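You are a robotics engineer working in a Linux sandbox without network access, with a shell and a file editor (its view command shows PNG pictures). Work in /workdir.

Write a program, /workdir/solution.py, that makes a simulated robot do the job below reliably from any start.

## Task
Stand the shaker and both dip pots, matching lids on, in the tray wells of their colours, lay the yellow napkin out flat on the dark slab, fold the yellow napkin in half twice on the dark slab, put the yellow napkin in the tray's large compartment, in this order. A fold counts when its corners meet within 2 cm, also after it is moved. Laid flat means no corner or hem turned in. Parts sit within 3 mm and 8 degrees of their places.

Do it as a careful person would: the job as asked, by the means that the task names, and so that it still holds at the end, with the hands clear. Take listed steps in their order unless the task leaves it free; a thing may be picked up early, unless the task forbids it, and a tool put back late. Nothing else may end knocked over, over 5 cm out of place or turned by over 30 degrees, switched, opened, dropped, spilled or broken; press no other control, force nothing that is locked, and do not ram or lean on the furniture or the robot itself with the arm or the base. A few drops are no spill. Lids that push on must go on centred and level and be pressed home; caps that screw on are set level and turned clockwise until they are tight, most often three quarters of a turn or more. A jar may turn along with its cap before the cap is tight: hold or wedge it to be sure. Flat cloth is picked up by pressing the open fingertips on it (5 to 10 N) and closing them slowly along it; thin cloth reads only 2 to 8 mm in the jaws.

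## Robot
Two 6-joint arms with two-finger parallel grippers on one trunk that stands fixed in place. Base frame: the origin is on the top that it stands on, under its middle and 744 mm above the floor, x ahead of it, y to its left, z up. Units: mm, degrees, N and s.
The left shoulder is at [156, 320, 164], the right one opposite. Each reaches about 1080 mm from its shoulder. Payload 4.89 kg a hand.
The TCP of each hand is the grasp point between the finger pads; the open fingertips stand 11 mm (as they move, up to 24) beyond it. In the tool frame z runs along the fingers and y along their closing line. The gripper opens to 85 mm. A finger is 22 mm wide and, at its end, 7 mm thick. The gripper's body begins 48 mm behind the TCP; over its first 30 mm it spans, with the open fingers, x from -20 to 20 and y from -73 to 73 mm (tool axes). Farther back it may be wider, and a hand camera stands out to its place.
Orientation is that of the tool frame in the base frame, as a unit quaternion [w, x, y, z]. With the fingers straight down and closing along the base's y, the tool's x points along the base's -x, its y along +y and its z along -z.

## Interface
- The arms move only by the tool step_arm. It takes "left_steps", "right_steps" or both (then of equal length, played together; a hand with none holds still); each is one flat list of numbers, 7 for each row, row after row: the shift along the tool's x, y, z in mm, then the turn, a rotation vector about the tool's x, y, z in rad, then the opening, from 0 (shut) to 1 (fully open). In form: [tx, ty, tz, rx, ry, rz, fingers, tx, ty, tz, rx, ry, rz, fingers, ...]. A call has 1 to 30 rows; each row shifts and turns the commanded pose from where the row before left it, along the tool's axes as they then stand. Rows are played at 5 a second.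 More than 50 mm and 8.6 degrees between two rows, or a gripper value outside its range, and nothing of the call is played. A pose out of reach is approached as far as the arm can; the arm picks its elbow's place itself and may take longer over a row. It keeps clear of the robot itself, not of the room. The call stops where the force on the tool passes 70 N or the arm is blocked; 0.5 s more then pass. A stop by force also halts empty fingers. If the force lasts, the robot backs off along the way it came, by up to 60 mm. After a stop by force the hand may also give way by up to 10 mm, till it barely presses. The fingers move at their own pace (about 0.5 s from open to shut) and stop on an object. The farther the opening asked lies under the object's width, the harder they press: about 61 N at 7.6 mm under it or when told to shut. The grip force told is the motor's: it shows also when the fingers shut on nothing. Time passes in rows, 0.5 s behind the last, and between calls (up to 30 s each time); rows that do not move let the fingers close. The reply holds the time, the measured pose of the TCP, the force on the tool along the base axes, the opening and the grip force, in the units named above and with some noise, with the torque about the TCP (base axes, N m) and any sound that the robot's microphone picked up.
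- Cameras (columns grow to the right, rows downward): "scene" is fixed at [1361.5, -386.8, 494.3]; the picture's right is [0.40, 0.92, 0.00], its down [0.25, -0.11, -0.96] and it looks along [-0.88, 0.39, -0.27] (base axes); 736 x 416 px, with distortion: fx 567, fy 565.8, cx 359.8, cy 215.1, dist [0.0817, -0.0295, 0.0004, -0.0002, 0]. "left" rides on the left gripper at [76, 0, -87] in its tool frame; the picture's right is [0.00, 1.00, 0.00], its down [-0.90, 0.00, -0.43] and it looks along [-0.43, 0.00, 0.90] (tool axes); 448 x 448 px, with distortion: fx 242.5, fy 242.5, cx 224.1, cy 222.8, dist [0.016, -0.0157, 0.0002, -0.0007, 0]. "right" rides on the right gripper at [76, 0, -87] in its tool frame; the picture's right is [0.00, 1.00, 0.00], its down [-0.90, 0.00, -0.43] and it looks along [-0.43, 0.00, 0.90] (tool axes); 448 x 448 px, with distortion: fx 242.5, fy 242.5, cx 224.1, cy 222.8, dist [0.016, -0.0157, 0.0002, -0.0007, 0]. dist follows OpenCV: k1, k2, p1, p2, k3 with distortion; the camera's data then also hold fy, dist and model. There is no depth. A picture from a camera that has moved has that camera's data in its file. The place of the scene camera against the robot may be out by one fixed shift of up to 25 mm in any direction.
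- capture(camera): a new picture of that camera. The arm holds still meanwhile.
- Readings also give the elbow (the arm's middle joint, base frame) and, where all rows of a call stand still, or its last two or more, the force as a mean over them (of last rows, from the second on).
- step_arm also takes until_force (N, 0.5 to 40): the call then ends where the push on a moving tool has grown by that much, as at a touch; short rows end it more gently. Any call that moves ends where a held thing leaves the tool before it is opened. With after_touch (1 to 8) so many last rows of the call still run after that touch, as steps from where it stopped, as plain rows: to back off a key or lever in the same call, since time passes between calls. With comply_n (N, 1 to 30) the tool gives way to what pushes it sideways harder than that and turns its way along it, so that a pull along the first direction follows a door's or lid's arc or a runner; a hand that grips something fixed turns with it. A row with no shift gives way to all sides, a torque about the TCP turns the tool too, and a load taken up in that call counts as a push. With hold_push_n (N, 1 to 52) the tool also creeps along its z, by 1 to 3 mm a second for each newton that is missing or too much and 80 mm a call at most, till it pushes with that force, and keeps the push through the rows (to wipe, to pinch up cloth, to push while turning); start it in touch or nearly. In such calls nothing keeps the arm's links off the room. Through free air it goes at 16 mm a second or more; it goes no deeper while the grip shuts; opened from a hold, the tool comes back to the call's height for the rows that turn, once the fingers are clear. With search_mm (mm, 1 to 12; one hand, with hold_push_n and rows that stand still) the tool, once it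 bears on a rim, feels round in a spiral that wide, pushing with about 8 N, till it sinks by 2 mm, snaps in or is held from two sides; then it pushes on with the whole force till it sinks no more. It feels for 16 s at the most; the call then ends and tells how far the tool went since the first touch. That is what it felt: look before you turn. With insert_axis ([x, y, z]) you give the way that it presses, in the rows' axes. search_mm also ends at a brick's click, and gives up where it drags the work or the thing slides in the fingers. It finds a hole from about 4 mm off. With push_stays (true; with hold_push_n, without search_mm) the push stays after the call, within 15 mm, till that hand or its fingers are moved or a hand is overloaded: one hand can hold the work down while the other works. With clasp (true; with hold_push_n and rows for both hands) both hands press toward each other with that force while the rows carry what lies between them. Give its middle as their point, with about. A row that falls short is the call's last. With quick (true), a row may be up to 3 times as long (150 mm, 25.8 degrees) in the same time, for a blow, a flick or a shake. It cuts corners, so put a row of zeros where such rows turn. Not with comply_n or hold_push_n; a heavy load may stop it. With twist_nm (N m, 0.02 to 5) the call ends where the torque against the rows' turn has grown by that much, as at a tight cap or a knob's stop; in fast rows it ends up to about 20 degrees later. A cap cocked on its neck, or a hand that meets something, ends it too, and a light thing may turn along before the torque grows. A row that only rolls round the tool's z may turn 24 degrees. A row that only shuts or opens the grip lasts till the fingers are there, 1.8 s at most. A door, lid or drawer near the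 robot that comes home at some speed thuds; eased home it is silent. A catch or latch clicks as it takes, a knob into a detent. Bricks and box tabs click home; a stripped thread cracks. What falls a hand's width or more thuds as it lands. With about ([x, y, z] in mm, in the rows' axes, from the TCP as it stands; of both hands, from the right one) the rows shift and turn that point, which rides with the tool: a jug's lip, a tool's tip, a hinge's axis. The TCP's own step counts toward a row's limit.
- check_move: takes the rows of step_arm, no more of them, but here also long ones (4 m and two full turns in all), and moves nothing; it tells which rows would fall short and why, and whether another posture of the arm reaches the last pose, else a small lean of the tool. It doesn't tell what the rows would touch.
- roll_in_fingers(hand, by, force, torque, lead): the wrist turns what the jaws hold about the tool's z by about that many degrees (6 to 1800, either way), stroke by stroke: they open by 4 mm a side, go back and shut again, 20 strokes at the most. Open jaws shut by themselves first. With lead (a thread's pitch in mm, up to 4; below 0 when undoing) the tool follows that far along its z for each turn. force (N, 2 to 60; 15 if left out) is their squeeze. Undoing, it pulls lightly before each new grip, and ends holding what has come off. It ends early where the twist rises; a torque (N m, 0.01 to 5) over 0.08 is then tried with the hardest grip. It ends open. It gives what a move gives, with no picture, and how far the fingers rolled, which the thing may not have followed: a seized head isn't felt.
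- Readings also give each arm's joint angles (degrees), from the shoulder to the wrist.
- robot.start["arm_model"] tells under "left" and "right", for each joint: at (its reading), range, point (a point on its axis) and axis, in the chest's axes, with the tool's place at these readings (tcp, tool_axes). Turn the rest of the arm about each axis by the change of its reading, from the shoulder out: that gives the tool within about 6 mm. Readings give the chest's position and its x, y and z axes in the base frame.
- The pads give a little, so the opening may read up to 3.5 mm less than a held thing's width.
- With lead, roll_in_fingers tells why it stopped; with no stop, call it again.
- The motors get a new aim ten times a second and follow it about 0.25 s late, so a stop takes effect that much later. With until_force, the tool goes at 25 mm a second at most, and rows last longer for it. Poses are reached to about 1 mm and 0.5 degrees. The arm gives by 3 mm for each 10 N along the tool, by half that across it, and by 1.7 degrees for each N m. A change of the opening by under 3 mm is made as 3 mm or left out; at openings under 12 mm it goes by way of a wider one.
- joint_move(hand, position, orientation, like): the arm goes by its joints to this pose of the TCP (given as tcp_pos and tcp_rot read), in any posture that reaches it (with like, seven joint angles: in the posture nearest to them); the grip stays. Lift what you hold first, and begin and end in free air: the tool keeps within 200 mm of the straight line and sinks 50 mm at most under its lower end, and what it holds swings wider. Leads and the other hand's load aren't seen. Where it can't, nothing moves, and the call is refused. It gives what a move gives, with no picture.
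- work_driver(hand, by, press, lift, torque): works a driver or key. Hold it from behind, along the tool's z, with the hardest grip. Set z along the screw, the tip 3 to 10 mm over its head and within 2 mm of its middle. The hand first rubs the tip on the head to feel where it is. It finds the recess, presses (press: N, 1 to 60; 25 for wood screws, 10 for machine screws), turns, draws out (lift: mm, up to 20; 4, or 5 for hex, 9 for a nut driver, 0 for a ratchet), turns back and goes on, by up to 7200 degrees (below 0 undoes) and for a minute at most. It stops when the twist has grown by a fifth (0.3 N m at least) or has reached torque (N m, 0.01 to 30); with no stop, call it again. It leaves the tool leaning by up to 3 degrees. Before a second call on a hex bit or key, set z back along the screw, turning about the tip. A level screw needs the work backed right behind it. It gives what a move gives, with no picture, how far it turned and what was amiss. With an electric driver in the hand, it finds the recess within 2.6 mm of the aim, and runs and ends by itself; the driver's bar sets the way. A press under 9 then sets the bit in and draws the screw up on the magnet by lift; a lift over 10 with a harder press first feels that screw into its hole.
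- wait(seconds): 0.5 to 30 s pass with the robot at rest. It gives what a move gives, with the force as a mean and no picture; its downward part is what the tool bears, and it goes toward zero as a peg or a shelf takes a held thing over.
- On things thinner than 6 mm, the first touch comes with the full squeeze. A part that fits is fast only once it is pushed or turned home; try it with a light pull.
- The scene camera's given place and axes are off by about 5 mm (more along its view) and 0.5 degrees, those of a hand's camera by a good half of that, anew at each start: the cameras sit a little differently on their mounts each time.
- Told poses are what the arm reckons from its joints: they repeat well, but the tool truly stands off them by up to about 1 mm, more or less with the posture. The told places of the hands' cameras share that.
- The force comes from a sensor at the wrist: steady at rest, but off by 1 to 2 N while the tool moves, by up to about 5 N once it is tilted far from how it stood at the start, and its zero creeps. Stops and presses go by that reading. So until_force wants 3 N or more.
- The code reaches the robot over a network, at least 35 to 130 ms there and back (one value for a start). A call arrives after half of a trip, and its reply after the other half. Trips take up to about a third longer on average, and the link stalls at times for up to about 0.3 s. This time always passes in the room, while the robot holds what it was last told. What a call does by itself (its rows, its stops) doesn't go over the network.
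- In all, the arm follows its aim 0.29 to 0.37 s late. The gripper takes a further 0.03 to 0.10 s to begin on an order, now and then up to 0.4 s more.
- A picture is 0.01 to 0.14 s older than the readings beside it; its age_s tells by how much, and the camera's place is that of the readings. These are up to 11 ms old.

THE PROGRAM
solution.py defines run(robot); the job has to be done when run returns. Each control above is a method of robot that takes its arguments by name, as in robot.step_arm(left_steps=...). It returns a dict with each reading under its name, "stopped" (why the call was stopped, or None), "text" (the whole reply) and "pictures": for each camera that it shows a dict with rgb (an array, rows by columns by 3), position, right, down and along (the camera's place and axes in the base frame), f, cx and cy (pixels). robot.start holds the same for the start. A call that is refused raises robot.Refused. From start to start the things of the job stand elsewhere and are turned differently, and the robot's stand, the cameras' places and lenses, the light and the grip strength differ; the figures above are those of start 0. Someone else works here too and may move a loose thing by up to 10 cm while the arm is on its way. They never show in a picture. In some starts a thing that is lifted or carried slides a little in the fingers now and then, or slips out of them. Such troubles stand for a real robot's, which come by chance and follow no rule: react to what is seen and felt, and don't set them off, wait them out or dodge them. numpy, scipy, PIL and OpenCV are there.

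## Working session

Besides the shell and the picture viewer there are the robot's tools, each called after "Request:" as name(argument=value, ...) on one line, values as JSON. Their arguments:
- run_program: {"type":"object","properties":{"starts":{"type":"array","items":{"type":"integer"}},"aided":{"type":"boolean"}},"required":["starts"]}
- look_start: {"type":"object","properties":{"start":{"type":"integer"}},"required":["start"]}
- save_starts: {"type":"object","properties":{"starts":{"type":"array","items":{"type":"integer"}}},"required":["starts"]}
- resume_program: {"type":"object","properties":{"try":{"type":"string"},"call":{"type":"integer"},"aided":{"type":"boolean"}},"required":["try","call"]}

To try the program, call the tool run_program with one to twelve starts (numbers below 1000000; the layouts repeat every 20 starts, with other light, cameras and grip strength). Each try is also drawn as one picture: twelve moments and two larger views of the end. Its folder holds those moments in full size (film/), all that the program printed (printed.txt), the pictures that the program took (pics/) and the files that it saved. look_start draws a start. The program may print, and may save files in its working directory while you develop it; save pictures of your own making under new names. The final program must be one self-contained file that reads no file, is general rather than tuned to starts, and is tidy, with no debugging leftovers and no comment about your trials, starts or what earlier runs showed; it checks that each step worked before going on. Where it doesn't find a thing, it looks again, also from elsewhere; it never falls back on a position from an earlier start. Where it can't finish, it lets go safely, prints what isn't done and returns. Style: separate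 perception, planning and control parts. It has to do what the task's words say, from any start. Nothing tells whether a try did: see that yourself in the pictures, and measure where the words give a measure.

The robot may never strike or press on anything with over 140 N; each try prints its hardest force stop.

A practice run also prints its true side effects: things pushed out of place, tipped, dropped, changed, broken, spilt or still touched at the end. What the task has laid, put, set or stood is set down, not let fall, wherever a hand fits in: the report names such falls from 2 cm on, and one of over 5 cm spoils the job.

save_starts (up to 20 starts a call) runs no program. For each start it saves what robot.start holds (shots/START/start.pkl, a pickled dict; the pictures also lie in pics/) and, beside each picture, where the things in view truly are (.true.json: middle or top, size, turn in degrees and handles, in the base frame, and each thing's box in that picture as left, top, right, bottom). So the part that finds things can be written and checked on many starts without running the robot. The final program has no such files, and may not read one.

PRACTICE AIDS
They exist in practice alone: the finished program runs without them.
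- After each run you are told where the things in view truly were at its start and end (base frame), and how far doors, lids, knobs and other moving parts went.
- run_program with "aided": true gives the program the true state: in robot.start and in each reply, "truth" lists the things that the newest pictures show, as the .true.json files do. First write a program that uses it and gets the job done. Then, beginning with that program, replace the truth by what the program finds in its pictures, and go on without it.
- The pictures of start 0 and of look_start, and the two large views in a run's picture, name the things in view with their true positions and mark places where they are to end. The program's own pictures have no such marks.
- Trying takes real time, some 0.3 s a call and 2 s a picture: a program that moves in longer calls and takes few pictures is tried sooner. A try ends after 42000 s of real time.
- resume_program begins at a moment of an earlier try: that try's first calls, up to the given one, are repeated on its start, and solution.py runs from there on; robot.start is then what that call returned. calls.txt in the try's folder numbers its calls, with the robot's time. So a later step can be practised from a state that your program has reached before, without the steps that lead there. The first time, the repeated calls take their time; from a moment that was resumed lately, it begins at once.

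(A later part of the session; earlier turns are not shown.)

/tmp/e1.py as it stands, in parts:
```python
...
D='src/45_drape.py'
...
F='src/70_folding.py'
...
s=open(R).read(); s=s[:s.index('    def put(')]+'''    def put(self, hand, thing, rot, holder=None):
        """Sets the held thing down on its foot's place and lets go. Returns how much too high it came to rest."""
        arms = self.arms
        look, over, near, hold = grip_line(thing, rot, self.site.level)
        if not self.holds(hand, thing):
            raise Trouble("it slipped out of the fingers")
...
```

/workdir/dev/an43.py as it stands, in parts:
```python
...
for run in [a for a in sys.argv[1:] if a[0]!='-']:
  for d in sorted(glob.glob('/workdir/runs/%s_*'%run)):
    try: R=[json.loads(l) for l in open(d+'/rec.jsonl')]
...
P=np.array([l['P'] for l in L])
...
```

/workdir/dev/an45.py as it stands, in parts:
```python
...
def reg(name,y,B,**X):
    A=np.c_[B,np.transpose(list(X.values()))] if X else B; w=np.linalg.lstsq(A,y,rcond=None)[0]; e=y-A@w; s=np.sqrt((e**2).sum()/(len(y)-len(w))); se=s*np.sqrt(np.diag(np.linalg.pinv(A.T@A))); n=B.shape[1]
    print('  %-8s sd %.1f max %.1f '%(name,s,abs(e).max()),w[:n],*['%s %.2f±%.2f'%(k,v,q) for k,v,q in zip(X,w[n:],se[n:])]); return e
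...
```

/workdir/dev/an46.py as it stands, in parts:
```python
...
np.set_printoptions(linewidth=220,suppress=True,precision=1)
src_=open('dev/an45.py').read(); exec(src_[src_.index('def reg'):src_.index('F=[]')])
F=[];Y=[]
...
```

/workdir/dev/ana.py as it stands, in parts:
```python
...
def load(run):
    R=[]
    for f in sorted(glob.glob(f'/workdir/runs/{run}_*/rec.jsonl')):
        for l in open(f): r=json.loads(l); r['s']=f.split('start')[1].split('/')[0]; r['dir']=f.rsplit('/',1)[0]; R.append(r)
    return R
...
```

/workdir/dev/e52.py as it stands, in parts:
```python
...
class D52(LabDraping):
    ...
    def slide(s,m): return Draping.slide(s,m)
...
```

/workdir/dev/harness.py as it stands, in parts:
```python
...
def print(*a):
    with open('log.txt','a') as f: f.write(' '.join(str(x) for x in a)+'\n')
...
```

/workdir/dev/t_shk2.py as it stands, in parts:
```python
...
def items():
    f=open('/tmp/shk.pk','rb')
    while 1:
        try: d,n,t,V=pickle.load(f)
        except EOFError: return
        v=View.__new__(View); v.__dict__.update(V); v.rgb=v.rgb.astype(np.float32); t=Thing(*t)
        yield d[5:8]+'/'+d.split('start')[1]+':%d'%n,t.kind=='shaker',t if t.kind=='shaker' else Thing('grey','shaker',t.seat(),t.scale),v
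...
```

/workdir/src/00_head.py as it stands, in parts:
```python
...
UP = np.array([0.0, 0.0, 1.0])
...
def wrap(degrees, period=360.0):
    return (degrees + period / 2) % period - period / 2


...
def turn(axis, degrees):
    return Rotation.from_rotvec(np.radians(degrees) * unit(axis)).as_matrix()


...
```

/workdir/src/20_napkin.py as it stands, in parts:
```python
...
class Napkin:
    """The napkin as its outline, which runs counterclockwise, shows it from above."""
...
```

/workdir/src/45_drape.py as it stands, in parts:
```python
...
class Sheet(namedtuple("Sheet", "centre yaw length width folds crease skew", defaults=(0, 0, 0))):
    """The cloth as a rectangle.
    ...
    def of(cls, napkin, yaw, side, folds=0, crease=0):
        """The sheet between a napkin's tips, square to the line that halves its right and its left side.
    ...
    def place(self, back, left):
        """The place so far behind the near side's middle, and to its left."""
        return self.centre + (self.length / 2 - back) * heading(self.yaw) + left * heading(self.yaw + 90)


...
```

```bash
cd /workdir; python3 dev/an43.py 053 -v; ls runs/053_start7511 | grep -v cap | head; cat dev/log.sh; for s in 7511 7399; do echo == $s; grep -n -i -E "trouble|stopped|left \(|left \[|left T|left F|Error" runs/053_start$s/log.txt | cut -c1-220 | head -24; done
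```

```text
7
f1  low  -0.2±2.9   1.6±6.6   3.7±3.8 | up  -5.9±5.6   1.3±3.2   3.0±3.0 | inner   0.0±0.0   0.5±1.6   0.0±5.1 | outer   0.0±0.0   0.7±4.4   0.7±1.2
a   low  -0.5±2.5   1.3±7.2   3.6±3.8 | up  -1.6±4.9  -0.1±3.3   9.0±5.1 | inner   0.0±0.0   5.4±10.2  -6.6±6.8 | outer   0.0±0.0   6.9±8.9 -12.0±2.7
f2  low   0.3±2.7   1.9±7.4   1.1±1.0 | up   0.2±4.2  -0.7±5.1  -5.3±3.9 | inner   5.8±5.6   3.9±4.5   0.1±0.6 | outer   5.8±3.3   6.4±5.0   6.6±3.4
b   low   0.6±2.7   3.1±6.7   4.0±3.0 | up   4.9±4.4  -3.0±5.8  -5.3±4.1 | inner   5.3±5.3   3.9±3.9   0.7±1.0 | outer   1.0±5.2  10.0±4.0  10.0±6.0
in  low  -2.5±4.3  -0.6±6.5   2.4±2.0 | up   4.6±6.1  -2.8±7.8  -3.7±3.5 | inner   4.0±6.3   1.7±3.7   0.3±1.2 | outer  -3.1±3.6   3.9±5.0   6.4±3.5
b-f2 low   0.3±0.8   1.3±1.5   2.9±3.4 | up   4.6±3.6  -2.3±1.7   0.0±0.5 | inner  -0.5±1.0   0.0±1.1   0.6±1.0 | outer  -4.8±4.2   3.6±1.9   3.4±4.1
in-f2 low  -2.8±1.9  -2.4±2.9   1.3±1.4 | up   4.4±3.7  -2.1±2.9   1.6±4.0 | inner  -1.8±1.2  -2.1±1.9   0.1±1.0 | outer  -8.9±3.1  -2.5±2.8  -0.1±4.5
7355 L0 0,10 1,0 0,-2 0,7 | 1,11 2,-1 6,-1 5,11 | 2,10 12,-5 4,-1 -5,14 | 0,3 12,-2 3,-2 -9,3
7405 L10 -3,-7 -12,-6 0,23 0,22 | -2,-7 -8,-12 -2,6 3,11 | -3,-5 -3,-15 -1,5 -2,15 | -6,-12 -8,-21 -6,0 -4,9
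7433 L10 -3,11 -3,0 0,0 0,10 | -3,11 1,0 9,1 3,12 | -3,11 3,-1 8,1 0,13 | -9,8 3,-2 9,1 -3,13
7444 L40 1,-6 0,-1 0,8 0,3 | 3,-6 -1,2 6,10 12,2 | 2,-4 4,-1 6,10 3,7 | 0,-4 5,0 5,7 0,2
7470 L10 2,-5 -2,1 0,13 0,6 | 2,-4 1,1 5,9 6,3 | 2,-2 3,1 6,8 5,4 | 1,-4 5,2 3,7 -1,0
7498 L0 2,1 0,0 0,5 0,8 | 2,3 0,2 0,0 2,1 | 3,3 6,-1 0,2 -4,7 | 2,2 6,1 -1,-1 -5,0
7511 L10 -2,5 4,5 0,-10 0,-10 | -1,5 6,2 15,-1 8,1 | 0,9 5,2 15,1 9,7 | -5,4 6,2 14,0 2,0
calls.txt
eyes.pk
film
film.png
log.txt
pics
printed.txt
rec.jsonl
solution.py
#!/bin/bash
cd /workdir; for d in runs/$1_*; do echo -n "${d#*start}: "; grep -vE "^  #|^    |^  File|^Traceback|^   check|^real|^left over \[\]" $d/log.txt | sed -E 's/[][(),{}]//g; s/'"'"'//g; s/ +/ /g; s/\. / /g; s/grey shaker/S/; s/red pot/Rp/g; s/green pot/Gp/g; s/red lid/Rl/g; s/green lid/Gl/g; s/put //; s/nudge/n/; s/left/L/; s/right/R/' | tr '\n' '|' | cut -c1-${2:-900}; echo; done
== 7511
64:  #66 t123.2 step L [320.2, 351.0, 69.5] F[-0.2, -0.2, 0.4] w37.2 g78 stopped in row 20 (left hand): the force on the tool changed by as much as was asked; the commanded pose now l 
81:  #85 t163.7 step L [395.3, 342.2, 43.3] F[0.0, 0.5, -0.9] w54.4 g77 stopped in row 18 (left hand): the force on the tool changed by as much as was asked; the commanded pose now l 
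83:  #87 t166.3 step L [393.1, 343.6, 43.6] F[0.6, 0.2, -0.4] w54.4 g77 stopped in row 4 (left hand): the force on the tool changed by as much as was asked; the commanded pose now li 
85:  #89 t168.7 step L [395.4, 340.1, 45.0] F[0.6, -0.2, -0.6] w54.4 g77 stopped in row 3 (left hand): the force on the tool changed by as much as was asked; the commanded pose now li 
87:  #91 t171.2 step L [392.0, 341.2, 44.3] F[0.2, -0.6, -0.6] w54.4 g77 stopped in row 4 (left hand): the force on the tool changed by as much as was asked; the commanded pose now li 
89:  #93 t174.5 step L [396.7, 342.3, 38.8] F[0.0, -0.4, 0.4] w54.4 g77 stopped in row 8 (left hand): the force on the tool changed by as much as was asked; the commanded pose now li 
110:  #116 t229.4 step R [247.8, 354.7, 45.7] F[0.1, -0.3, -0.4] w54.4 g77 stopped in row 19 (right hand): the force on the tool changed by as much as was asked; the commanded pose now  
112:  #118 t232.7 step R [246.8, 356.2, 41.0] F[0.2, 0.1, 1.5] w54.4 g78 stopped in row 8 (right hand): the force on the tool changed by as much as was asked; the commanded pose now l 
132:  #140 t281.7 step L [403.2, 334.7, 80.8] F[-2.4, -3.1, -3.9] w14.8 g64 stopped in row 19 (left hand): the force on the tool changed by as much as was asked; the commanded pose now l 
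134:  #142 t284.3 step L [401.2, 335.0, 81.3] F[-1.5, -3.6, -3.3] w14.8 g64 stopped in row 4 (left hand): the force on the tool changed by as much as was asked; the commanded pose now li 
136:  #144 t287.7 step L [405.1, 334.0, 74.4] F[-2.0, -3.0, -3.9] w14.8 g63 stopped in row 8 (left hand): the force on the tool changed by as much as was asked; the commanded pose now li 
151:  #161 t329.8 step R [458.3, 335.2, 82.5] F[0.7, -1.3, 1.0] w4.4 g0 stopped in row 30 (right hand): the held thing left the tool; the commanded pose is now the measured one 
152:Trouble: a move stopped in row 30 (right hand): the held thing left the tool; the commanded pose is now the measured one.
201:Trouble: the fingers didn't get round the green lid.
248:Trouble: the fingers didn't get round the green lid.
296:Trouble: the fingers didn't get round the green lid.
344:Trouble: the fingers didn't get round the green lid.
402:Trouble: the fingers didn't get round the green lid.
463:Trouble: the fingers didn't get round the green lid.
519:Trouble: the fingers didn't get round the green lid.
577:Trouble: the fingers didn't get round the green lid.
580:left False
787:  #772 t1951.7 step L [449.9, -133.9, 63.2] F[-0.4, -0.9, -0.4] w64.4 g0 stopped in row 4 (left hand): the held thing left the tool; the commanded pose is now the measured one 
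824:left ()
== 7399
65:  #67 t126.3 step R [301.9, 490.8, 69.8] F[-0.3, 0.5, 0.8] w35.6 g63 stopped in row 20 (right hand): the force on the tool changed by as much as was asked; the commanded pose now  
67:  #69 t129.0 step R [301.3, 491.9, 69.6] F[-0.5, -0.3, 0.5] w35.6 g64 stopped in row 5 (right hand): the force on the tool changed by as much as was asked; the commanded pose now l 
69:  #71 t131.5 step R [301.5, 488.8, 69.7] F[-0.7, 0.0, 0.3] w35.6 g63 stopped in row 4 (right hand): the force on the tool changed by as much as was asked; the commanded pose now l 
71:  #73 t134.0 step R [299.2, 491.3, 69.7] F[-0.6, -0.2, 0.9] w35.6 g63 stopped in row 4 (right hand): the force on the tool changed by as much as was asked; the commanded pose now l 
73:  #75 t136.7 step R [304.4, 490.1, 69.8] F[-0.8, 0.1, 0.6] w35.6 g63 stopped in row 4 (right hand): the force on the tool changed by as much as was asked; the commanded pose now l 
75:  #77 t139.2 step R [299.6, 489.1, 69.5] F[-0.7, -0.1, 0.3] w35.6 g63 stopped in row 4 (right hand): the force on the tool changed by as much as was asked; the commanded pose now l 
77:  #79 t141.8 step R [303.2, 491.6, 69.6] F[-0.6, -0.1, 0.7] w35.6 g63 stopped in row 5 (right hand): the force on the tool changed by as much as was asked; the commanded pose now l 
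79:  #81 t144.3 step R [302.2, 490.9, 70.0] F[-0.7, 0.3, 0.9] w35.6 g63 stopped in row 4 (right hand): the force on the tool changed by as much as was asked; the commanded pose now l 
100:  #104 t190.9 step R [232.2, 483.4, 40.1] F[-1.7, -0.8, 0.5] w51.9 g64 stopped in row 21 (right hand): the force on the tool changed by as much as was asked; the commanded pose now  
102:  #106 t193.5 step R [231.2, 484.0, 39.9] F[-1.7, -0.9, -0.1] w51.9 g63 stopped in row 4 (right hand): the force on the tool changed by as much as was asked; the commanded pose now l 
104:  #108 t196.0 step R [234.5, 481.0, 40.2] F[-2.2, -0.8, 0.1] w51.9 g63 stopped in row 4 (right hand): the force on the tool changed by as much as was asked; the commanded pose now l 
106:  #110 t198.5 step R [230.4, 481.2, 40.1] F[-1.5, -0.6, 0.2] w51.9 g63 stopped in row 4 (right hand): the force on the tool changed by as much as was asked; the commanded pose now l 
108:  #112 t201.0 step R [235.3, 483.8, 40.2] F[-1.8, -1.0, 0.2] w51.9 g63 stopped in row 4 (right hand): the force on the tool changed by as much as was asked; the commanded pose now l 
110:  #114 t203.5 step R [232.6, 479.9, 40.2] F[-2.1, -0.8, 0.5] w51.9 g63 stopped in row 4 (right hand): the force on the tool changed by as much as was asked; the commanded pose now l 
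112:  #116 t206.0 step R [233.0, 484.9, 39.9] F[-2.1, -0.4, 0.2] w51.9 g63 stopped in row 4 (right hand): the force on the tool changed by as much as was asked; the commanded pose now l 
114:  #118 t208.5 step R [233.1, 482.9, 40.1] F[-1.7, -0.8, 0.0] w51.9 g64 stopped in row 4 (right hand): the force on the tool changed by as much as was asked; the commanded pose now l 
134:  #140 t262.1 step L [376.8, 503.1, 45.8] F[-0.1, -0.1, 1.2] w51.9 g64 stopped in row 16 (left hand): the force on the tool changed by as much as was asked; the commanded pose now l 
136:  #142 t264.6 step L [375.4, 504.0, 45.9] F[0.1, 0.2, 0.8] w51.9 g63 stopped in row 4 (left hand): the force on the tool changed by as much as was asked; the commanded pose now li 
138:  #144 t266.9 step L [378.5, 502.8, 46.3] F[0.2, 0.6, -0.6] w51.9 g63 stopped in row 3 (left hand): the force on the tool changed by as much as was asked; the commanded pose now li 
140:  #146 t269.1 step L [374.7, 502.0, 48.4] F[0.3, -0.1, -0.4] w51.9 g64 stopped in row 3 (left hand): the force on the tool changed by as much as was asked; the commanded pose now li 
142:  #148 t271.3 step L [378.9, 503.8, 50.6] F[-0.3, -0.2, 1.1] w51.9 g63 stopped in row 3 (left hand): the force on the tool changed by as much as was asked; the commanded pose now li 
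144:  #150 t274.3 step L [377.0, 501.4, 45.8] F[0.6, 0.4, 1.3] w51.9 g63 stopped in row 7 (left hand): the force on the tool changed by as much as was asked; the commanded pose now li 
146:  #152 t276.4 step L [377.1, 504.9, 47.5] F[-0.2, 0.1, -0.2] w51.9 g63 stopped in row 2 (left hand): the force on the tool changed by as much as was asked; the commanded pose now li 
148:  #154 t279.2 step L [377.5, 503.9, 45.7] F[0.2, 0.4, 0.7] w51.9 g63 stopped in row 6 (left hand): the force on the tool changed by as much as was asked; the commanded pose now li 
```

```bash
cd /workdir && cat src/60_rigid.py
```

```text
# ======================================================================================
# The job: shaker, pots and lids
# ======================================================================================

class Setting:
    """Stands the shaker and the pots in their wells and puts the lids on."""

    ORDER = (("grey", "shaker"), ("red", "pot"), ("green", "pot"), ("red", "lid"), ("green", "lid"))
    TRIES, WAYS = 9, 9
    PACE = 20

    def __init__(self, eyes):
        self.eyes, self.arms, self.planner, self.site = eyes, eyes.arms, eyes.planner, eyes.site

    def run(self):
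        """Brings one thing after the other home; after any trouble it takes stock again. Returns whether all are home."""
        for troubles in range(self.TRIES):
            try:
                self.eyes.take_stock()
                for key in self.undone():
                    self.bring(key)
                    self.site.seated.append(key)
                if troubles:
                    self.eyes.check_seats()
                if not self.undone():
                    return True
            except Trouble as trouble:
                print("Trouble: %s." % trouble)
                self.arms.let_go()
                self.planner.unreached.clear()
        return False

    def undone(self):
        return [key for key in self.ORDER if key not in self.site.seated]

    def bring(self, key):
        """Takes a thing to its place by the first way that the arms can go. One that fell or sits askew is stood up first."""
        if key not in self.site.things:
            raise Trouble("the %s %s isn't to be seen" % key)
        holder = holder_of(self.site.tray, key)
        for _ in range(self.WAYS):
            thing = self.site.things[key]
            askew = key in self.site.astray or span(thing.foot, holder.foot) < 2 * holder.shape.girth
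            plan = None if askew else self.plan(thing, holder.seat())
            try:
                if plan is None:
                    self.pass_over(thing, holder.seat())
                elif self.carry(thing, holder.seat(), *plan, holder):
                    return
            except NoWay:
                self.arms.let_go()
        raise Trouble("the %s %s doesn't come home" % key)

    def joints(self):
        return {hand: self.arms.joints(hand) for hand in HANDS}

    def plan(self, thing, foot):
        return self.planner.transfer(thing, foot, self.joints())

    def pass_over(self, thing, goal):
        """Stands a thing on a bare part of the slab, where it can be gripped anew, or else lays it there the right way round."""
        spots = [spot for view in self.eyes.look(self.site.slab.centre, 480) for spot in bare_spots(view, self.site)]
        for spot in spots:
            plan = self.plan(thing, spot)
            if plan and self.plan(thing.stood_on(spot), goal):
                self.carry(thing, spot, *plan)
                return
        turning = first(self.planner.turning(thing, spot, self.joints()) for spot in spots if thing.axis[2] < 0.9)
        if turning is None:
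            raise Trouble("no arm reaches both the %s %s and its place" % thing.key)
        self.turn_round(thing, *turning)

    def turn_round(self, thing, hand, take_rot, put_rot, laid):
        self.take(hand, thing, take_rot)
        self.hover(hand, laid, put_rot)
        self.put(hand, laid, put_rot)
        found = self.eyes.find_fallen(thing.key, laid) or laid
        if found.axis[2] > 0.99:
            found = found.stood_on(self.site.ground(found.foot))
            self.site.astray.discard(thing.key)
        self.site.things[thing.key] = found

    def carry(self, thing, foot, hand, way, holder=None):
        """Takes a thing to a place, or into its holder there. Returns whether it is seen and felt to sit right."""
        if holder:
            self.hover(hand, thing.stood_on(foot), way[-1].rot)
            foot = self.measure([self.eyes.view(hand)], holder).seat()
        thing = self.take(hand, thing, way[0].rot, way)
        try:
            self.arms.move(*[{hand: pose} for pose in way], step=self.PACE)
            proud = self.put(hand, thing.stood_on(foot), way[-1].rot, holder)
        except Trouble:
            if self.holds(hand, thing):
                self.arms.back_along(hand, way, self.PACE)
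                self.put(hand, thing, way[0].rot)
            raise
        thing = thing.stood_on(foot)
        views = self.eyes.look(thing.circle(), 250, hands=(hand, OTHER[hand]))
        thing = self.site.things[thing.key] = self.measure(views, thing)
        self.site.astray.discard(thing.key)
        return span(thing.foot, foot) < (6.5 if proud < 2 else 4) and (thing.kind != "lid" or sits_level(*views, thing))

    def hover(self, hand, thing, rot, way=()):
        """Brings a hand to look at a thing, from where it can come down on it and go on along a way."""
        look, *descent = grip_line(thing, rot, self.site.level)
        self.arms.travel({hand: look}, [{hand: pose} for pose in (*descent, *way[::len(way) // 26 + 1])])

    @staticmethod
    def measure(views, thing):
        seen = first(measure_thing(view, thing) for view in views)
        if seen is None:
            raise Trouble("the %s %s isn't where it should be" % thing.key)
        return seen

    def holds(self, hand, thing):
        return abs(self.arms.width(hand) - thing.shape.width) < 5.5

    def take(self, hand, thing, rot, way=()):
        """Grips a thing and lifts it; one that stands is looked at once more first. Returns it as it was found."""
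        arms = self.arms
        self.hover(hand, thing, rot, way)
        if thing.key not in self.site.astray:
            thing = self.measure([self.eyes.view(hand)], thing)
        look, over, near, hold = grip_line(thing, rot, self.site.level)
        wide = min(thing.shape.width + GRIP_MARGIN, FULL_OPENING)
        arms.move({hand: (over, wide)}, {hand: near}, step=30)
        self.site.astray.add(thing.key)
        if arms.glide({hand: hold}, step=5, until_force=6):
            arms.glide({hand: shifted(arms.aim[hand], 3 * UP)})
        deep_enough = arms.aim[hand].pos[2] - hold.pos[2] < 0.17 * thing.shape.height
        if deep_enough:
            arms.grip({hand: thing.shape.width - 10})
        if not (deep_enough and self.holds(hand, thing)):
            arms.grip({hand: wide})
            arms.move({hand: near}, {hand: over}, {hand: look})
            raise Trouble("the fingers didn't get round the %s %s" % thing.key)
        arms.move({hand: near}, step=13)
        return thing

    def put(self, hand, thing, rot, holder=None):
        """Sets the held thing down on its foot's place and lets go. Returns how much too high it came to rest."""
        arms = self.arms
        look, over, near, hold = grip_line(thing, rot, self.site.level)
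        if not self.holds(hand, thing):
            raise Trouble("the %s %s slipped out of the fingers" % thing.key)
        arms.move({hand: near})
        proud = self.lower(hand, hold)
        if holder and not -5 < proud < 0.4 * thing.shape.height:
            raise Trouble("the %s %s doesn't meet its seat" % thing.key)
        if holder and proud > 2:
            proud = self.feel_in(hand, hold, proud)
        arms.grip({hand: thing.shape.width + 16})
        arms.move({hand: shifted(arms.aim[hand], 26 * UP)}, {hand: over}, *[{hand: (look, FULL_OPENING)}] * 3, step=30)
        return proud

    def feel_in(self, hand, hold, proud):
        """Tries the places round a pose for one where the thing sinks in. With none, it has only slid in the fingers."""
        for aside in (*2.4 * spokes(6)[[0, 3, 1, 4, 2, 5]] @ turn(UP, bearing(hold.rot[:, 1]) + 90).T, 0):
            now = self.lower(hand, shifted(hold, aside))
            if now < proud - 2:
                break
        return now

    def lower(self, hand, hold):
        """Brings a hand over a pose, and down till it bears on something. Returns how far above the pose that is."""
        arms, raised = self.arms, shifted(self.arms.aim[hand], 2 * UP)
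        arms.glide({hand: raised}, {hand: Pose(at_height(hold.pos, raised.pos[2]), hold.rot)})
        arms.touch(hand, raised.pos[2] - hold.pos[2] + 9, step=1.5)
        return arms.pose(hand).pos[2] - hold.pos[2]
```

```bash
cd /workdir && sed -n '150,580p' runs/053_start7511/log.txt | grep -v -E "^  #.*w85\.[0-9] g0 *$" | grep -v "check" | cut -c1-150 | head -60; grep -n -E "70 N|passed|overload| 7[0-9] N" runs/053_start7399/log.txt | cut -c1-330 | head -4
```

```text
  #160 t323.3 step R [407.0, -70.3, 81.6] F[0.1, -0.8, 0.5] w14.8 g68  
  #161 t329.8 step R [458.3, 335.2, 82.5] F[0.7, -1.3, 1.0] w4.4 g0 stopped in row 30 (right hand): the held thing left the tool; the commanded pose i
Trouble: a move stopped in row 30 (right hand): the held thing left the tool; the commanded pose is now the measured one.
  #162 t332.5 step R [458.0, 335.4, 34.5] F[0.5, -0.4, 0.5] w4.4 g0  
  #163 t333.9 step L [624.4, 285.5, 499.1] F[-0.8, -1.6, -0.7] w85.2 g0 R [458.0, 335.3, 34.4] F[0.4, -0.3, 0.8] w24.4 g0  
  #164 t335.2 step R [458.3, 335.4, 148.8] F[0.5, -1.1, 0.6] w24.4 g0  
  #167 cap039 left
  #169 cap040 left
  #171 cap041 right
  #173 cap042 right
  #175 cap043 right
  #177 cap044 left
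  #179 cap045 left
  #181 cap046 left
  #184 cap047 right
  #187 cap048 left
  #190 cap049 left
  #193 cap050 right
  #197 cap051 left
  #200 cap052 left
  #202 cap053 right
  #206 t462.2 step R [243.0, 367.2, 97.4] F[-0.7, -0.7, 0.3] w39.2 g0  
  #207 t464.1 step R [243.8, 366.7, 72.0] F[-0.3, -0.4, 0.4] w39.2 g0  
  #208 t465.4 step R [243.7, 366.7, 71.9] F[-0.2, 0.1, 0.2] w4.4 g0  
  #209 t466.8 step R [243.7, 366.7, 71.9] F[-0.3, -0.1, 0.1] w38.4 g0  
  #210 t468.7 step R [267.9, 293.1, 217.8] F[-0.5, -0.3, 0.3] w38.4 g0  
Trouble: the fingers didn't get round the green lid.
  #211 t470.1 step L [546.4, 286.7, 415.3] F[-0.9, -0.5, -0.4] w85.2 g0 R [268.1, 293.1, 217.8] F[-0.2, -0.2, 0.3] w58.4 g0  
  #215 cap054 left
  #217 cap055 left
  #219 cap056 right
  #221 cap057 right
  #223 cap058 right
  #225 cap059 left
  #227 cap060 left
  #229 cap061 left
  #231 cap062 left
  #233 cap063 left
  #235 cap064 left
  #238 cap065 right
  #241 cap066 right
  #244 cap067 left
  #247 cap068 left
  #249 cap069 right
  #253 t590.0 step R [240.2, 367.8, 97.5] F[-0.4, -0.8, 0.0] w39.2 g0  
  #254 t591.9 step R [240.2, 366.8, 72.5] F[-0.2, -0.4, 0.2] w39.2 g0  
  #255 t593.2 step R [240.2, 366.7, 72.5] F[-0.2, -0.6, 0.3] w4.4 g0  
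  #256 t594.8 step R [240.2, 366.7, 72.4] F[-0.3, -0.4, 0.2] w38.4 g0  
  #257 t596.7 step R [259.5, 295.1, 220.0] F[-0.4, -0.5, -0.1] w38.4 g0  
Trouble: the fingers didn't get round the green lid.
  #258 t598.0 step L [545.9, 286.1, 414.9] F[-0.7, 0.2, -0.2] w85.2 g0 R [259.7, 295.2, 220.0] F[-0.2, -0.6, 0.0] w58.4 g0  
  #262 cap070 left
  #264 cap071 left
  #266 cap072 right
  #268 cap073 right
  #270 cap074 right
  #272 cap075 left
  #274 cap076 left
  #276 cap077 left
  #279 cap078 right
414:  #399 t808.7 step L [495.6, -217.9, 17.0] F[-0.9, 0.4, 0.1] w9.9 g0 R [274.5, -193.4, 16.4] F[-0.3, 0.3, 0.7] w9.9 g0 stopped in row 2 (right hand): the force on the tool passed its limit at 78 N (the readings are from after the 
415:Trouble: a move with the napkin stopped in row 2 (right hand): the force on the tool passed its limit at 78 N (the readings are from after the stop); the commanded pose is now the measured one.
```

```bash
cd /workdir && python3 - <<'E'
import sys,glob,pickle; sys.path.insert(0,'dev'); from data import *
globals().update(src())
d='runs/053_start7511'; fs=sorted(glob.glob(d+'/cap*.pk')); last=None; ims=[]
for f in fs:
    c=pickle.load(open(f,'rb'))
    if last is None: print(list(c))
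    T=c.get('truth'); T=T if isinstance(T,dict) else {t['name']:t for t in T}
    t=T.get('guacamole pot lid'); s=str(t and {k:v for k,v in t.items() if k not in('name','box','size')})
    if s!=last: print(f[-9:],s[:200])
    last=s
E
```

```text
['pic', 'truth', 'cam', 'read']
cap001.pk {'centre': [249.0, -433.0, 9.0], 'yaw': 157.0, 'tilt': 0, 'foot_top_z': [-5.0, 22.0]}
cap039.pk {'centre': [6362.0, -6214.0, -60754.0], 'yaw': 130.0, 'tilt': 133, 'foot_top_z': [-60784.0, -60723.0]}
```

```bash
cd /workdir && sed -n '141,151p' runs/053_start7511/log.txt | cut -c1-260; echo; sed -n '407,417p' runs/053_start7399/log.txt | cut -c1-150; sed -n '/def transfer/,/def turning/p' src/40_plan.py; sed -n '/def let_go/,/^$/p;/def press/,/^$/p' src/50_control.py; grep -n "def " src/40_plan.py | cut -c1-110
```

```text
  #149 t300.9 step L [624.5, 285.4, 499.1] F[-0.4, -1.2, -0.7] w85.2 g0  
  #150 t304.9 step R [313.7, 278.2, 179.5] F[0.6, -1.4, 1.0] w84.8 g0  
  #152 cap037 right
  #153 t309.7 step R [356.8, -413.8, 154.7] F[0.4, -0.7, 0.8] w84.8 g0  
  #155 cap038 right
  #156 t311.9 step R [257.6, -431.5, 62.8] F[0.9, -0.8, 1.3] w39.2 g0  
  #157 t313.9 step R [257.1, -431.4, 36.9] F[0.6, -1.4, 1.1] w39.2 g0  
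  #158 t315.4 step R [257.2, -431.4, 37.0] F[0.6, -0.9, 1.4] w14.8 g67  
  #159 t316.5 step R [256.9, -431.9, 61.9] F[-0.1, -0.7, 0.1] w14.8 g67  
  #160 t323.3 step R [407.0, -70.3, 81.6] F[0.1, -0.8, 0.5] w14.8 g68  
  #161 t329.8 step R [458.3, 335.2, 82.5] F[0.7, -1.3, 1.0] w4.4 g0 stopped in row 30 (right hand): the held thing left the tool; the commanded pose is now the measured one 

  #393 t792.3 step L [377.9, 67.5, 16.6] F[-1.8, 1.4, 6.4] w9.9 g0 R [348.7, -154.4, 16.0] F[-0.9, -0.1, 3.7] w9.9 g0  
  #394 t793.4 wait L [377.9, 67.5, 16.6] F[-1.0, 0.9, 4.1] w9.9 g0 m5.6 R [348.7, -154.5, 16.2] F[-0.4, 0.0, 2.2] w9.9 g0 m6.2  
  #395 t800.0 step L [492.1, -46.1, 16.6] F[-1.2, 2.5, 6.8] w9.9 g0 R [321.9, -187.8, 16.0] F[1.2, 1.1, 6.1] w9.9 g0  
  #396 t806.7 step L [497.3, -211.9, 16.5] F[-0.2, 1.8, 5.6] w9.9 g0 R [276.6, -195.7, 16.1] F[0.4, 1.0, 8.2] w9.9 g0  
  #397 t807.8 step L [495.9, -217.6, 16.6] F[-0.1, 1.9, 8.8] w9.9 g0 R [274.5, -193.8, 15.9] F[-16.3, -4.1, 72.2] w9.9 g0  
  #398 cap062 left
tag 62 wda
  #399 t808.7 step L [495.6, -217.9, 17.0] F[-0.9, 0.4, 0.1] w9.9 g0 R [274.5, -193.4, 16.4] F[-0.3, 0.3, 0.7] w9.9 g0 stopped in row 2 (right hand): 
Trouble: a move with the napkin stopped in row 2 (right hand): the force on the tool passed its limit at 78 N (the readings are from after the stop); 
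  #400 t810.8 step L [495.7, -217.9, 16.8] F[-0.6, 0.7, -0.2] w30.0 g0 R [274.6, -193.5, 16.2] F[-0.5, 0.1, 0.0] w30.0 g0  
  #401 t812.1 step L [494.9, -217.7, 144.9] F[-0.6, 0.2, 0.1] w30.0 g0 R [275.0, -194.5, 144.8] F[0.1, -0.2, -0.2] w30.0 g0  
    def transfer(self, thing, foot, joints):
        """The best transfer of a thing to a place by one of the hands in `joints`; None if there is none."""
        options, tilts = [], GRIP_TILTS if thing.axis[2] > 0.9 else () if thing.overturned else RIGHTING_TILTS
        for tilt, hand in itertools.product(tilts, joints):
            taking, take_yaw, posture = self.best_grip(hand, thing, tilt, joints[hand])
            putting, put_yaw, _ = self.best_grip(hand, thing.stood_on(foot), tilt, posture)
            options.append((taking + putting, hand, tilt, take_yaw, put_yaw))
        return first(self.low_way(thing.righted(), foot, *option) for worth, *option in sorted(options, reverse=True) if np.isfinite(worth))

    def turning(self, thing, spot, joints):
    def press(self, hands, force):
        """Lowers hands from just over the table till each bears on it with this force, or a little more."""
        self.wait()
        free = {hand: self.force(hand)[2] for hand in hands}
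        for _ in range(14):
            missing = {hand: force - self.force(hand)[2] + free[hand] for hand in hands}
            downs = {hand: 0 if -4 < lack < 1 else 1.5 if lack > force - 0.5 else self.GIVE * lack for hand, lack in missing.items()}
            if not any(downs.values()):
                return
            self.glide({hand: shifted(self.aim[hand], -down * UP) for hand, down in downs.items()})
            self.wait()

    def let_go(self):
        """Sets down whatever the hands still hold, opens them and lifts them clear."""
        for hand in HANDS:
            if self.width(hand) > max(self.opening[hand] + 3, 8):
                self.touch(hand, self.aim[hand].pos[2] - self.planner.site.level - 20, force=5, step=5)
        pinching = {hand: shifted(aim, (self.planner.site.level + 40 - aim.pos[2]) * UP)
                    for hand, aim in self.aim.items() if self.width(hand) < 8}
        if pinching:
            self.glide(pinching, step=5, until_force=5)
        self.grip({hand: min(self.width(hand) + 20, FULL_OPENING) for hand in HANDS})
        self.rise(*HANDS)
        self.grip({hand: FULL_OPENING for hand in HANDS})

15:def grip_line(thing, rot, level):
32:def ways_to_lie(thing, spot, tilt):
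39:def view_cone(pose, target):
46:def cheapest_way(tolls, lengths, start, goal):
65:    def __init__(self, site):
70:    def room(self, hand, joints, opening=FULL_OPENING, other=None, travelling=False, things=None):
90:    def effort(start, goal):
93:    def route(self, hand, start, goal, other):
97:        def clear(a, b):
118:    def rests(self, hand, roll=0.0):
124:    def room_from_resting(self, hand, work):
129:    def best_rest(self, hand, joints, work, cone):
138:    def view_pose(self, hand, target, distance, joints, rots, sight):
156:    def best_grip(self, hand, thing, tilt, joints):
169:    def transfer(self, thing, foot, joints):
178:    def turning(self, thing, spot, joints):
180:        def tipping(lid):
187:    def relaying(self, thing, ways, joints):
198:    def low_way(self, thing, foot, hand, tilt, take_yaw, put_yaw):
218:        def lengths(a, b):
```

```bash
cd /workdir && sed -n '44,62p;154,168p;198,224p' src/40_plan.py; for d in runs/04[3-8]_* runs/053_*; do [ -f $d/log.txt ] && grep -E "F\[[-0-9.]+, [-0-9.]+, ([3-9][0-9]|1[0-9][0-9])\.[0-9]\]|passed its limit" $d/log.txt | grep -v Trouble | cut -c1-165 | sed "s/^/${d#*start}/" | head -3; done | head -20
```

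```text
def cheapest_way(tolls, lengths, start, goal):
    """The cells of the cheapest way through a grid of tolls, whose last axis closes on itself; None if there is none.

    Cells are given by their flat indices; `lengths` tells how long the steps between cells are.
    """
    cells, tolls = np.arange(tolls.size).reshape(tolls.shape), tolls.ravel()
    ends = np.array([np.roll(cells, step, (0, 1, 2)).ravel() for step in itertools.product((-1, 0, 1), repeat=3) if step > (0, 0, 0)])
    starts, ends = (side[np.isfinite(tolls + tolls[ends])] for side in np.broadcast_arrays(cells.ravel(), ends))
    graph = sparse.csr_matrix((lengths(starts, ends) * (tolls[starts] + tolls[ends]), (starts, ends)), (tolls.size,) * 2)
    costs, onward = csgraph.dijkstra(graph, directed=False, indices=goal, return_predecessors=True)
    way = [start]
    while onward[way[-1]] >= 0:
        way.append(onward[way[-1]])
    return way if np.isfinite(costs[start]) else None


class Planner:
        return Pose(poses.pos[best], rots[best])

    def best_grip(self, hand, thing, tilt, joints):
        """The best way to hold a thing where it stands with a given tilt: its worth, the number of its yaw, its posture."""
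        lines = stack([stack(grip_line(thing, tool_rot(yaw, tilt), self.site.level)) for yaw in GRIP_YAWS])
        postures = arm_joints(hand, lines)
        rooms = self.room(hand, postures, thing.shape.width + GRIP_MARGIN, things=self.site.obstacles(thing)).min(-1)
        rooms[(abs(lines.rot[:, 0, 2, 1]) > 0.1) | (lines.rot[:, 0, 2, 2] > -0.45)] = 0  # the fingers close level, and from above
        usable = rooms > 1
        if usable.any():
            rooms[usable] = np.minimum(rooms[usable], self.room_from_resting(hand, postures[usable]))
        worth = np.where(rooms > 1, np.minimum(rooms, 24) - 0.3 * tilt - 0.03 * self.effort(joints, postures[:, 0]), -np.inf)
        best = worth.argmax()
        return worth[best], best, np.nan_to_num(postures[best, 0])

    def low_way(self, thing, foot, hand, tilt, take_yaw, put_yaw):
        """The transfer that keeps a thing upright, low, clear of the others and, where it can, over the bare table."""
        site, steps, spare = self.site, int(span(thing.foot, foot) / 42) + 1, 9
        along = at_height(foot - thing.foot, 0) / steps
        ahead, aside = np.mgrid[-spare:steps + spare + 1, -spare:spare + 1][..., None]
        feet = thing.foot + ahead * along + aside * np.cross(UP, along)
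        ramps = [end[2] + 26 - 0.4 * np.maximum(np.linalg.norm((feet - end)[..., :2], axis=-1) - 85, 0) for end in (thing.foot, foot)]
        feet[..., 2] = np.maximum(np.maximum(*ramps), site.level + CARRY_HEIGHT * thing.scale)
        holds = stack([grip_line(thing, tool_rot(yaw, tilt), site.level)[-1] for yaw in GRIP_YAWS])
        places, others = feet[..., None, :] + holds.pos - thing.foot, site.obstacles(thing, thing.stood_on(foot))
        postures = arm_joints(hand, Pose(places, holds.rot))
        arm_rooms, bodies = self.room(hand, postures), capsules([(feet, feet + 30 * UP, thing.shape.girth)])
        rooms = np.minimum(arm_rooms, 2 * gap(bodies, joined(FEET, others))[..., None])
        usable = rooms > 0
        rooms[usable] = np.minimum(rooms[usable], self.room(hand, postures[usable], thing.shape.width, self.rests(OTHER[hand])[0], things=others))
        ends = np.ravel_multi_index(((spare, spare + steps), (spare, spare), (take_yaw, put_yaw)), rooms.shape)
        rooms.flat[ends] = 5 * (arm_rooms.flat[ends] > -8)
        tolls = np.where(rooms > 1, 1 + 5 * ramp(rooms, 40, 0) ** 2 + site.hazard(feet)[..., None], np.inf)
        places, postures = places.reshape(-1, 3), postures.reshape(-1, 6)

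        def lengths(a, b):
            effort = self.effort(postures[a], postures[b])
            return np.where(effort < 35, np.hypot(np.linalg.norm(places[a] - places[b], axis=-1), 3 * effort), np.inf)

        way = cheapest_way(tolls, lengths, *ends)
        return way and Transfer(hand, [Pose(places[cell], holds.rot[cell % len(GRIP_YAWS)]) for cell in way])
3341  #364 t772.1 step L [360.7, 207.6, 22.2] F[-7.2, 2.7, 30.4] w10.5 g0 R [349.4, -13.9, 21.8] F[0.0, 0.0, 2.9] w9.2 g0  
3576  #115 t226.2 wait L [365.9, -22.8, 22.1] F[0.2, 0.3, 3.1] w9.5 g0 m6.0 R [344.6, -273.0, 21.8] F[-7.8, -1.1, 31.2] w10.3 g0 m7.3  
5368  #816 t1681.1 step L [231.9, 172.4, 20.5] F[-6.2, 4.3, 33.5] w2.0 g8 R [380.3, 119.9, 22.1] F[-0.3, -2.0, 6.9] w2.0 g15  
5656  #630 t1283.4 wait L [339.7, -48.8, 22.3] F[-1.3, 0.3, 3.9] w10.1 g0 m4.8 R [325.5, -273.1, 22.0] F[-12.6, -1.8, 53.9] w10.5 g0 m10.5  
5656  #970 t1917.0 step R [259.0, -196.4, 23.8] F[-0.1, 1.1, 2.0] w2.3 g5 stopped in row 6 (right hand): the force on the tool passed its limit at 79 N (the readings are
5656  #1178 t2318.0 wait L [402.5, -60.6, 22.0] F[-2.6, -0.4, 3.9] w10.1 g0 m5.1 R [356.1, -308.0, 21.7] F[-10.0, 0.0, 38.7] w9.7 g0 m10.4  
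6056  #342 t682.9 step L [324.2, -47.8, 22.1] F[0.3, -0.3, 2.0] w10.4 g0 R [315.7, -271.1, 21.6] F[-15.0, -1.5, 58.4] w10.8 g1  
6056  #343 t684.0 wait L [324.2, -47.8, 22.1] F[0.7, 0.3, 2.2] w10.4 g0 m4.4 R [315.7, -271.1, 21.6] F[-9.1, -0.1, 34.6] w10.8 g1 m10.1  
7399  #397 t807.8 step L [495.9, -217.6, 16.6] F[-0.1, 1.9, 8.8] w9.9 g0 R [274.5, -193.8, 15.9] F[-16.3, -4.1, 72.2] w9.9 g0  
7399  #399 t808.7 step L [495.6, -217.9, 17.0] F[-0.9, 0.4, 0.1] w9.9 g0 R [274.5, -193.4, 16.4] F[-0.3, 0.3, 0.7] w9.9 g0 stopped in row 2 (right hand): the force on th
```

```bash
cd /workdir && python3 - <<'E'
import json,glob,numpy as np
for d in sorted(glob.glob('runs/053_*')):
    R=[json.loads(l) for l in open(d+'/rec.jsonl')]; o=[]
    for r in R:
        C=np.array(r['C1']); D=np.sort(np.linalg.norm(C-np.roll(C,1,0),axis=1))
        o.append(r['tag']+('(1h)' if r['tag']=='f2' and len(r['holds'])==1 else '')+('L%d'%r['leans'][1] if r['tag'] in('f1','f2') else '')+(':%.0f'%D[1] if r['judged']==2 else ':%.0f'%D[3] if r['judged']>2 else ''))
    print(d[-4:],*o)
E
```

```text
7300 s s sl sh sm f1L-10:5 a:7 f2(1h)L10:14 b:18 in:11
7327 s s sl sh sm f1L40:7 a:8 f2(1h)L40:20 b:21 in:17
7355 s s sl sh sm f1L40:13 a:14 f2L0:13 b:16 in:13
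7376 s s sl sh sm f1L10:7 a:11 f2(1h)L25:9 b:8 in:7
7399 s s sl sh sl sh sm f1L25:9 a:11 f2L-10:14 b:16 b:16 b:17 b:16 b:18 in:11
7405 s s sl sh sl sh sm f1L0:21 a:23 f2L10:18 b:19 in:23
7433 s s sl sh sl sh sm f1L40:13 a:13 f2L10:14 b:14 in:14
7444 s s sl sh sm f1L25:6 a:6 f2L40:15 b:19 in:10
7470 s s sl sh sm f1L40:6 a:6 f2L10:13 b:19 in:11
7498 s s sl sh sm f1L40:9 a:9 f2L0:6 b:10 in:9
7511 s s sl sh sm f1L25:11 a:15 f2L10:16 b:18 in:14
7523 s s sl sh sm f1L40:9 a:13 f2L40:8 b:9 b:8 b:6 b:7 b:6 b:6 b:8 in:12
```

```bash
cd /workdir
cat > dev/an50.py <<'E'
import sys; sys.path.insert(0,'dev')
from an43 import *
g=np.array([int(l['name']) for l in L]); ok=(abs(P[:,4]-P[:,2]).max((1,2))<30); F=P[ok][:,[0,2,4]].copy(); g=g[ok]
def shift(X,d,u,v):
    X=X.copy(); X[...,0,0]+=d; X[...,1,0]-=d; X[...,2,0]+=u-2*d; X[...,3,0]+=u; X[...,2:,1]+=v; return X
G=[F[g<6000],F[(g>=6000)&(g<6240)],F[(g>=6240)&(g<7000)],F[g>=7000]]
Rz=np.concatenate([(x-x.mean(0))*np.sqrt(len(x)/(len(x)-1)) for x in G]).reshape(-1,36)
mean=np.concatenate([shift(G[1],0,5,0),shift(G[2],0,3.5,0),shift(G[3],-3,-1.5,-2)]).mean(0); print(mean.reshape(3,12))
S=np.random.default_rng(0).multivariate_normal(np.zeros(36),np.cov(Rz.T),100000).reshape(-1,3,4,3)+mean
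def fail(*a):
    D=np.linalg.norm(shift(S,*a),axis=3); f=np.c_[D[:,0,:2].max(1),D[:,1:].max(2)]>20
    return '%.1f(%.1f %.1f %.1f)'%(100*f.any(1).mean(),*(100*f.mean(0)))
for d in (0,2,3): print('d',d,*[fail(d,u,v) for u in (-1,1,3) for v in (-1.5,0)])
E
python3 dev/an50.py 046 047 048 053; python3 - <<'E'
import json,numpy as np,sys
sys.path.insert(0,'/workdir/dev'); from data import *
globals().update(src())
for s in (7523,7399):
    for r in map(json.loads,open('/workdir/runs/053_start%d/rec.jsonl'%s)):
        if r['tag'] in('b','in','f2'):
            sl=r['slab']; A=turn(UP,sl[1])[:2,:2]; f=lambda p:np.round((np.array(p[:2])-sl[0][:2])@A)
            print(s,r['tag'],'t%d'%r['t'],'goal',f(r['lay']['centre']),'got',f(r['box'][0]),np.round(wrap(r['box'][1]-sl[1])),np.round(r['box'][2:]),r['holds'],r['grasp']['roll'])
E
grep -n "check" runs/053_start7523/log.txt | tail -8 | cut -c1-240; grep -c Trouble runs/053_start7523/log.txt
```

```text
[[-1.5 -0.3  6.5 -2.9  0.4  2.3  4.3  0.7 -3.5  2.8 -0.   0.7]
 [-0.3  0.2  2.   3.3 -1.3 -2.8  5.3  1.6  1.1  1.7  3.1  6. ]
 [-1.8 -1.   3.5  6.2 -1.7 -2.9  4.3 -0.4  1.1 -3.7  0.2  7.5]]
d 0 11.2(0.8 2.9 10.0) 10.4(0.8 2.8 9.1) 11.1(0.8 4.3 9.4) 10.3(0.8 4.0 8.5) 13.0(0.8 7.0 10.6) 12.0(0.8 6.6 9.5)
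d 2 9.5(0.9 2.0 8.3) 8.8(0.9 2.0 7.6) 8.2(0.9 2.3 6.8) 7.5(0.9 2.2 6.1) 8.6(0.9 3.3 6.7) 7.7(0.9 3.2 5.8)
d 3 9.5(1.1 2.1 8.2) 9.0(1.1 2.3 7.6) 8.0(1.1 2.1 6.5) 7.3(1.1 2.1 5.8) 7.8(1.1 2.7 5.9) 7.1(1.1 2.7 5.1)
7523 f2 t654 goal [  18. -107.] got [   7. -106.] 0.0 [165. 169.] {'right': [1, -90, 0], 'left': [-1, -90, 30]} 0
7523 b t705 goal [ 181. -122.] got [ 172. -129.] 7.0 [160. 166.] {'left': [0, -90, 0]} 0
7523 b t740 goal [ 117. -128.] got [ 119. -129.] 7.0 [162. 166.] {'left': [0, 90, 0]} 0
7523 b t780 goal [ 182. -111.] got [ 170. -112.] 4.0 [159. 166.] {'left': [0, 90, 0]} 0
7523 b t813 goal [ 115. -111.] got [ 118. -112.] 6.0 [160. 167.] {'left': [0, 90, 0]} 0
7523 b t852 goal [ 182. -120.] got [ 168. -120.] 4.0 [159. 166.] {'left': [0, 90, 0]} 0
7523 b t885 goal [ 114. -118.] got [ 116. -120.] 5.0 [161. 168.] {'left': [0, 90, 0]} 0
7523 b t924 goal [ 182. -130.] got [ 174. -125.] 1.0 [159. 169.] {'left': [0, 90, 0]} 0
7523 in t978 goal [ 61. 368.] got [ 63. 370.] -8.0 [157. 166.] {'left': [0, 90, 15]} -30.0
7399 f2 t869 goal [  16. -127.] got [  14. -137.] 2.0 [165. 172.] {'right': [1, -90, -15], 'left': [-1, 90, -15]} 0
7399 b t914 goal [ 179. -103.] got [ 174. -105.] 5.0 [173. 163.] {'left': [0, -90, 0]} 0
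7399 b t950 goal [ 117. -104.] got [ 121. -104.] 5.0 [174. 163.] {'left': [0, 90, 0]} 0
7399 b t992 goal [ 179. -110.] got [ 172. -113.] 5.0 [174. 164.] {'left': [0, 90, 0]} 0
7399 b t1028 goal [ 115. -112.] got [ 118. -113.] 5.0 [174. 164.] {'left': [0, 90, 0]} 0
7399 b t1064 goal [ 179. -119.] got [ 175. -121.] 3.0 [174. 164.] {'left': [0, 90, 0]} 0
7399 in t1122 goal [-20. 343.] got [-35. 350.] 6.0 [166. 160.] {'right': [0, 90, -15]} -30.0
0
```

```bash
cd /workdir && cat > dev/an51.py <<'E'
import sys; sys.path.insert(0,'dev')
from an43 import *
src_=open('dev/an45.py').read(); exec(src_[src_.index('def reg'):src_.index('F=[]')])
S=[];Z=[]
for run in sys.argv[1:]:
  for d in sorted(glob.glob('/workdir/runs/%s_*'%run)):
    try: R=[json.loads(l) for l in open(d+'/rec.jsonl')]
    except: continue
    for p,r,n in zip(R,R[1:],R[2:]+[None]):
        if r['tag']!='b' or r['judged']!=3: continue
        sl=r['slab']; A=turn(UP,sl[1])[:2,:2]; f=lambda p:(np.array(p)[...,:2]-sl[0][:2])@A
        if f(r['lay']['centre'])[0]<160: continue
        cr=np.sign(wrap(r['creases'][0]-r['creases'][1])); sh=Sheet.of(Napkin(np.array(r['outline'])),r['creases'][0]+180,r['side'],2,cr)
        e=[f(sh.place(28,-cr*k*sh.width))[0]-r['brink'] for k in(.4,-.4)]; sw=wrap(r['lay']['yaw']-r['grasp']['yaw'])
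        S.append([abs(sw),*e,-cr*wrap(sh.yaw-sl[1]),f(r['C1'])[:,0].mean()-r['brink']])
        if n and n['tag']=='in' and abs(n['grasp'].get('roll',0))>=20 and p['tag']=='f2':
            m=lambda C:np.linalg.norm(np.array(C)-np.roll(C,1,0),axis=1).max(); Z.append([*S[-1],m(p['C1']),m(n['C1'])])
S=np.array(S); Z=np.array(Z)
for m in (S[:,0]>45,S[:,0]<=45): print(m.sum(),S[m].mean(0),S[m].std(0),(abs(S[m,1:3]).max(1)>13).mean())
Z=Z[Z[:,-1]<40]; print(len(Z),Z.mean(0)); reg('fin',Z[:,-1],np.ones((len(Z),1)),before=Z[:,-2],depth=Z[:,1],yaw=Z[:,3])
E
python3 dev/an51.py 043 044 046 047 048 053
```

```text
80 [90.4 -5.1  0.8  2.6 17.5] [1.9 4.6 2.5 1.8 9.4] 0.0375
52 [ 5.2 -6.4 -1.6  2.2 12.5] [ 4.3  6.4  3.1  2.1 15.7] 0.21153846153846154
39 [90.1 -3.7  1.3  2.2 20.5 12.4 14. ]
  fin      sd 3.7 max 9.2  [4.2] before 0.80±0.14 depth 0.24±0.27 yaw 0.36±0.66
```

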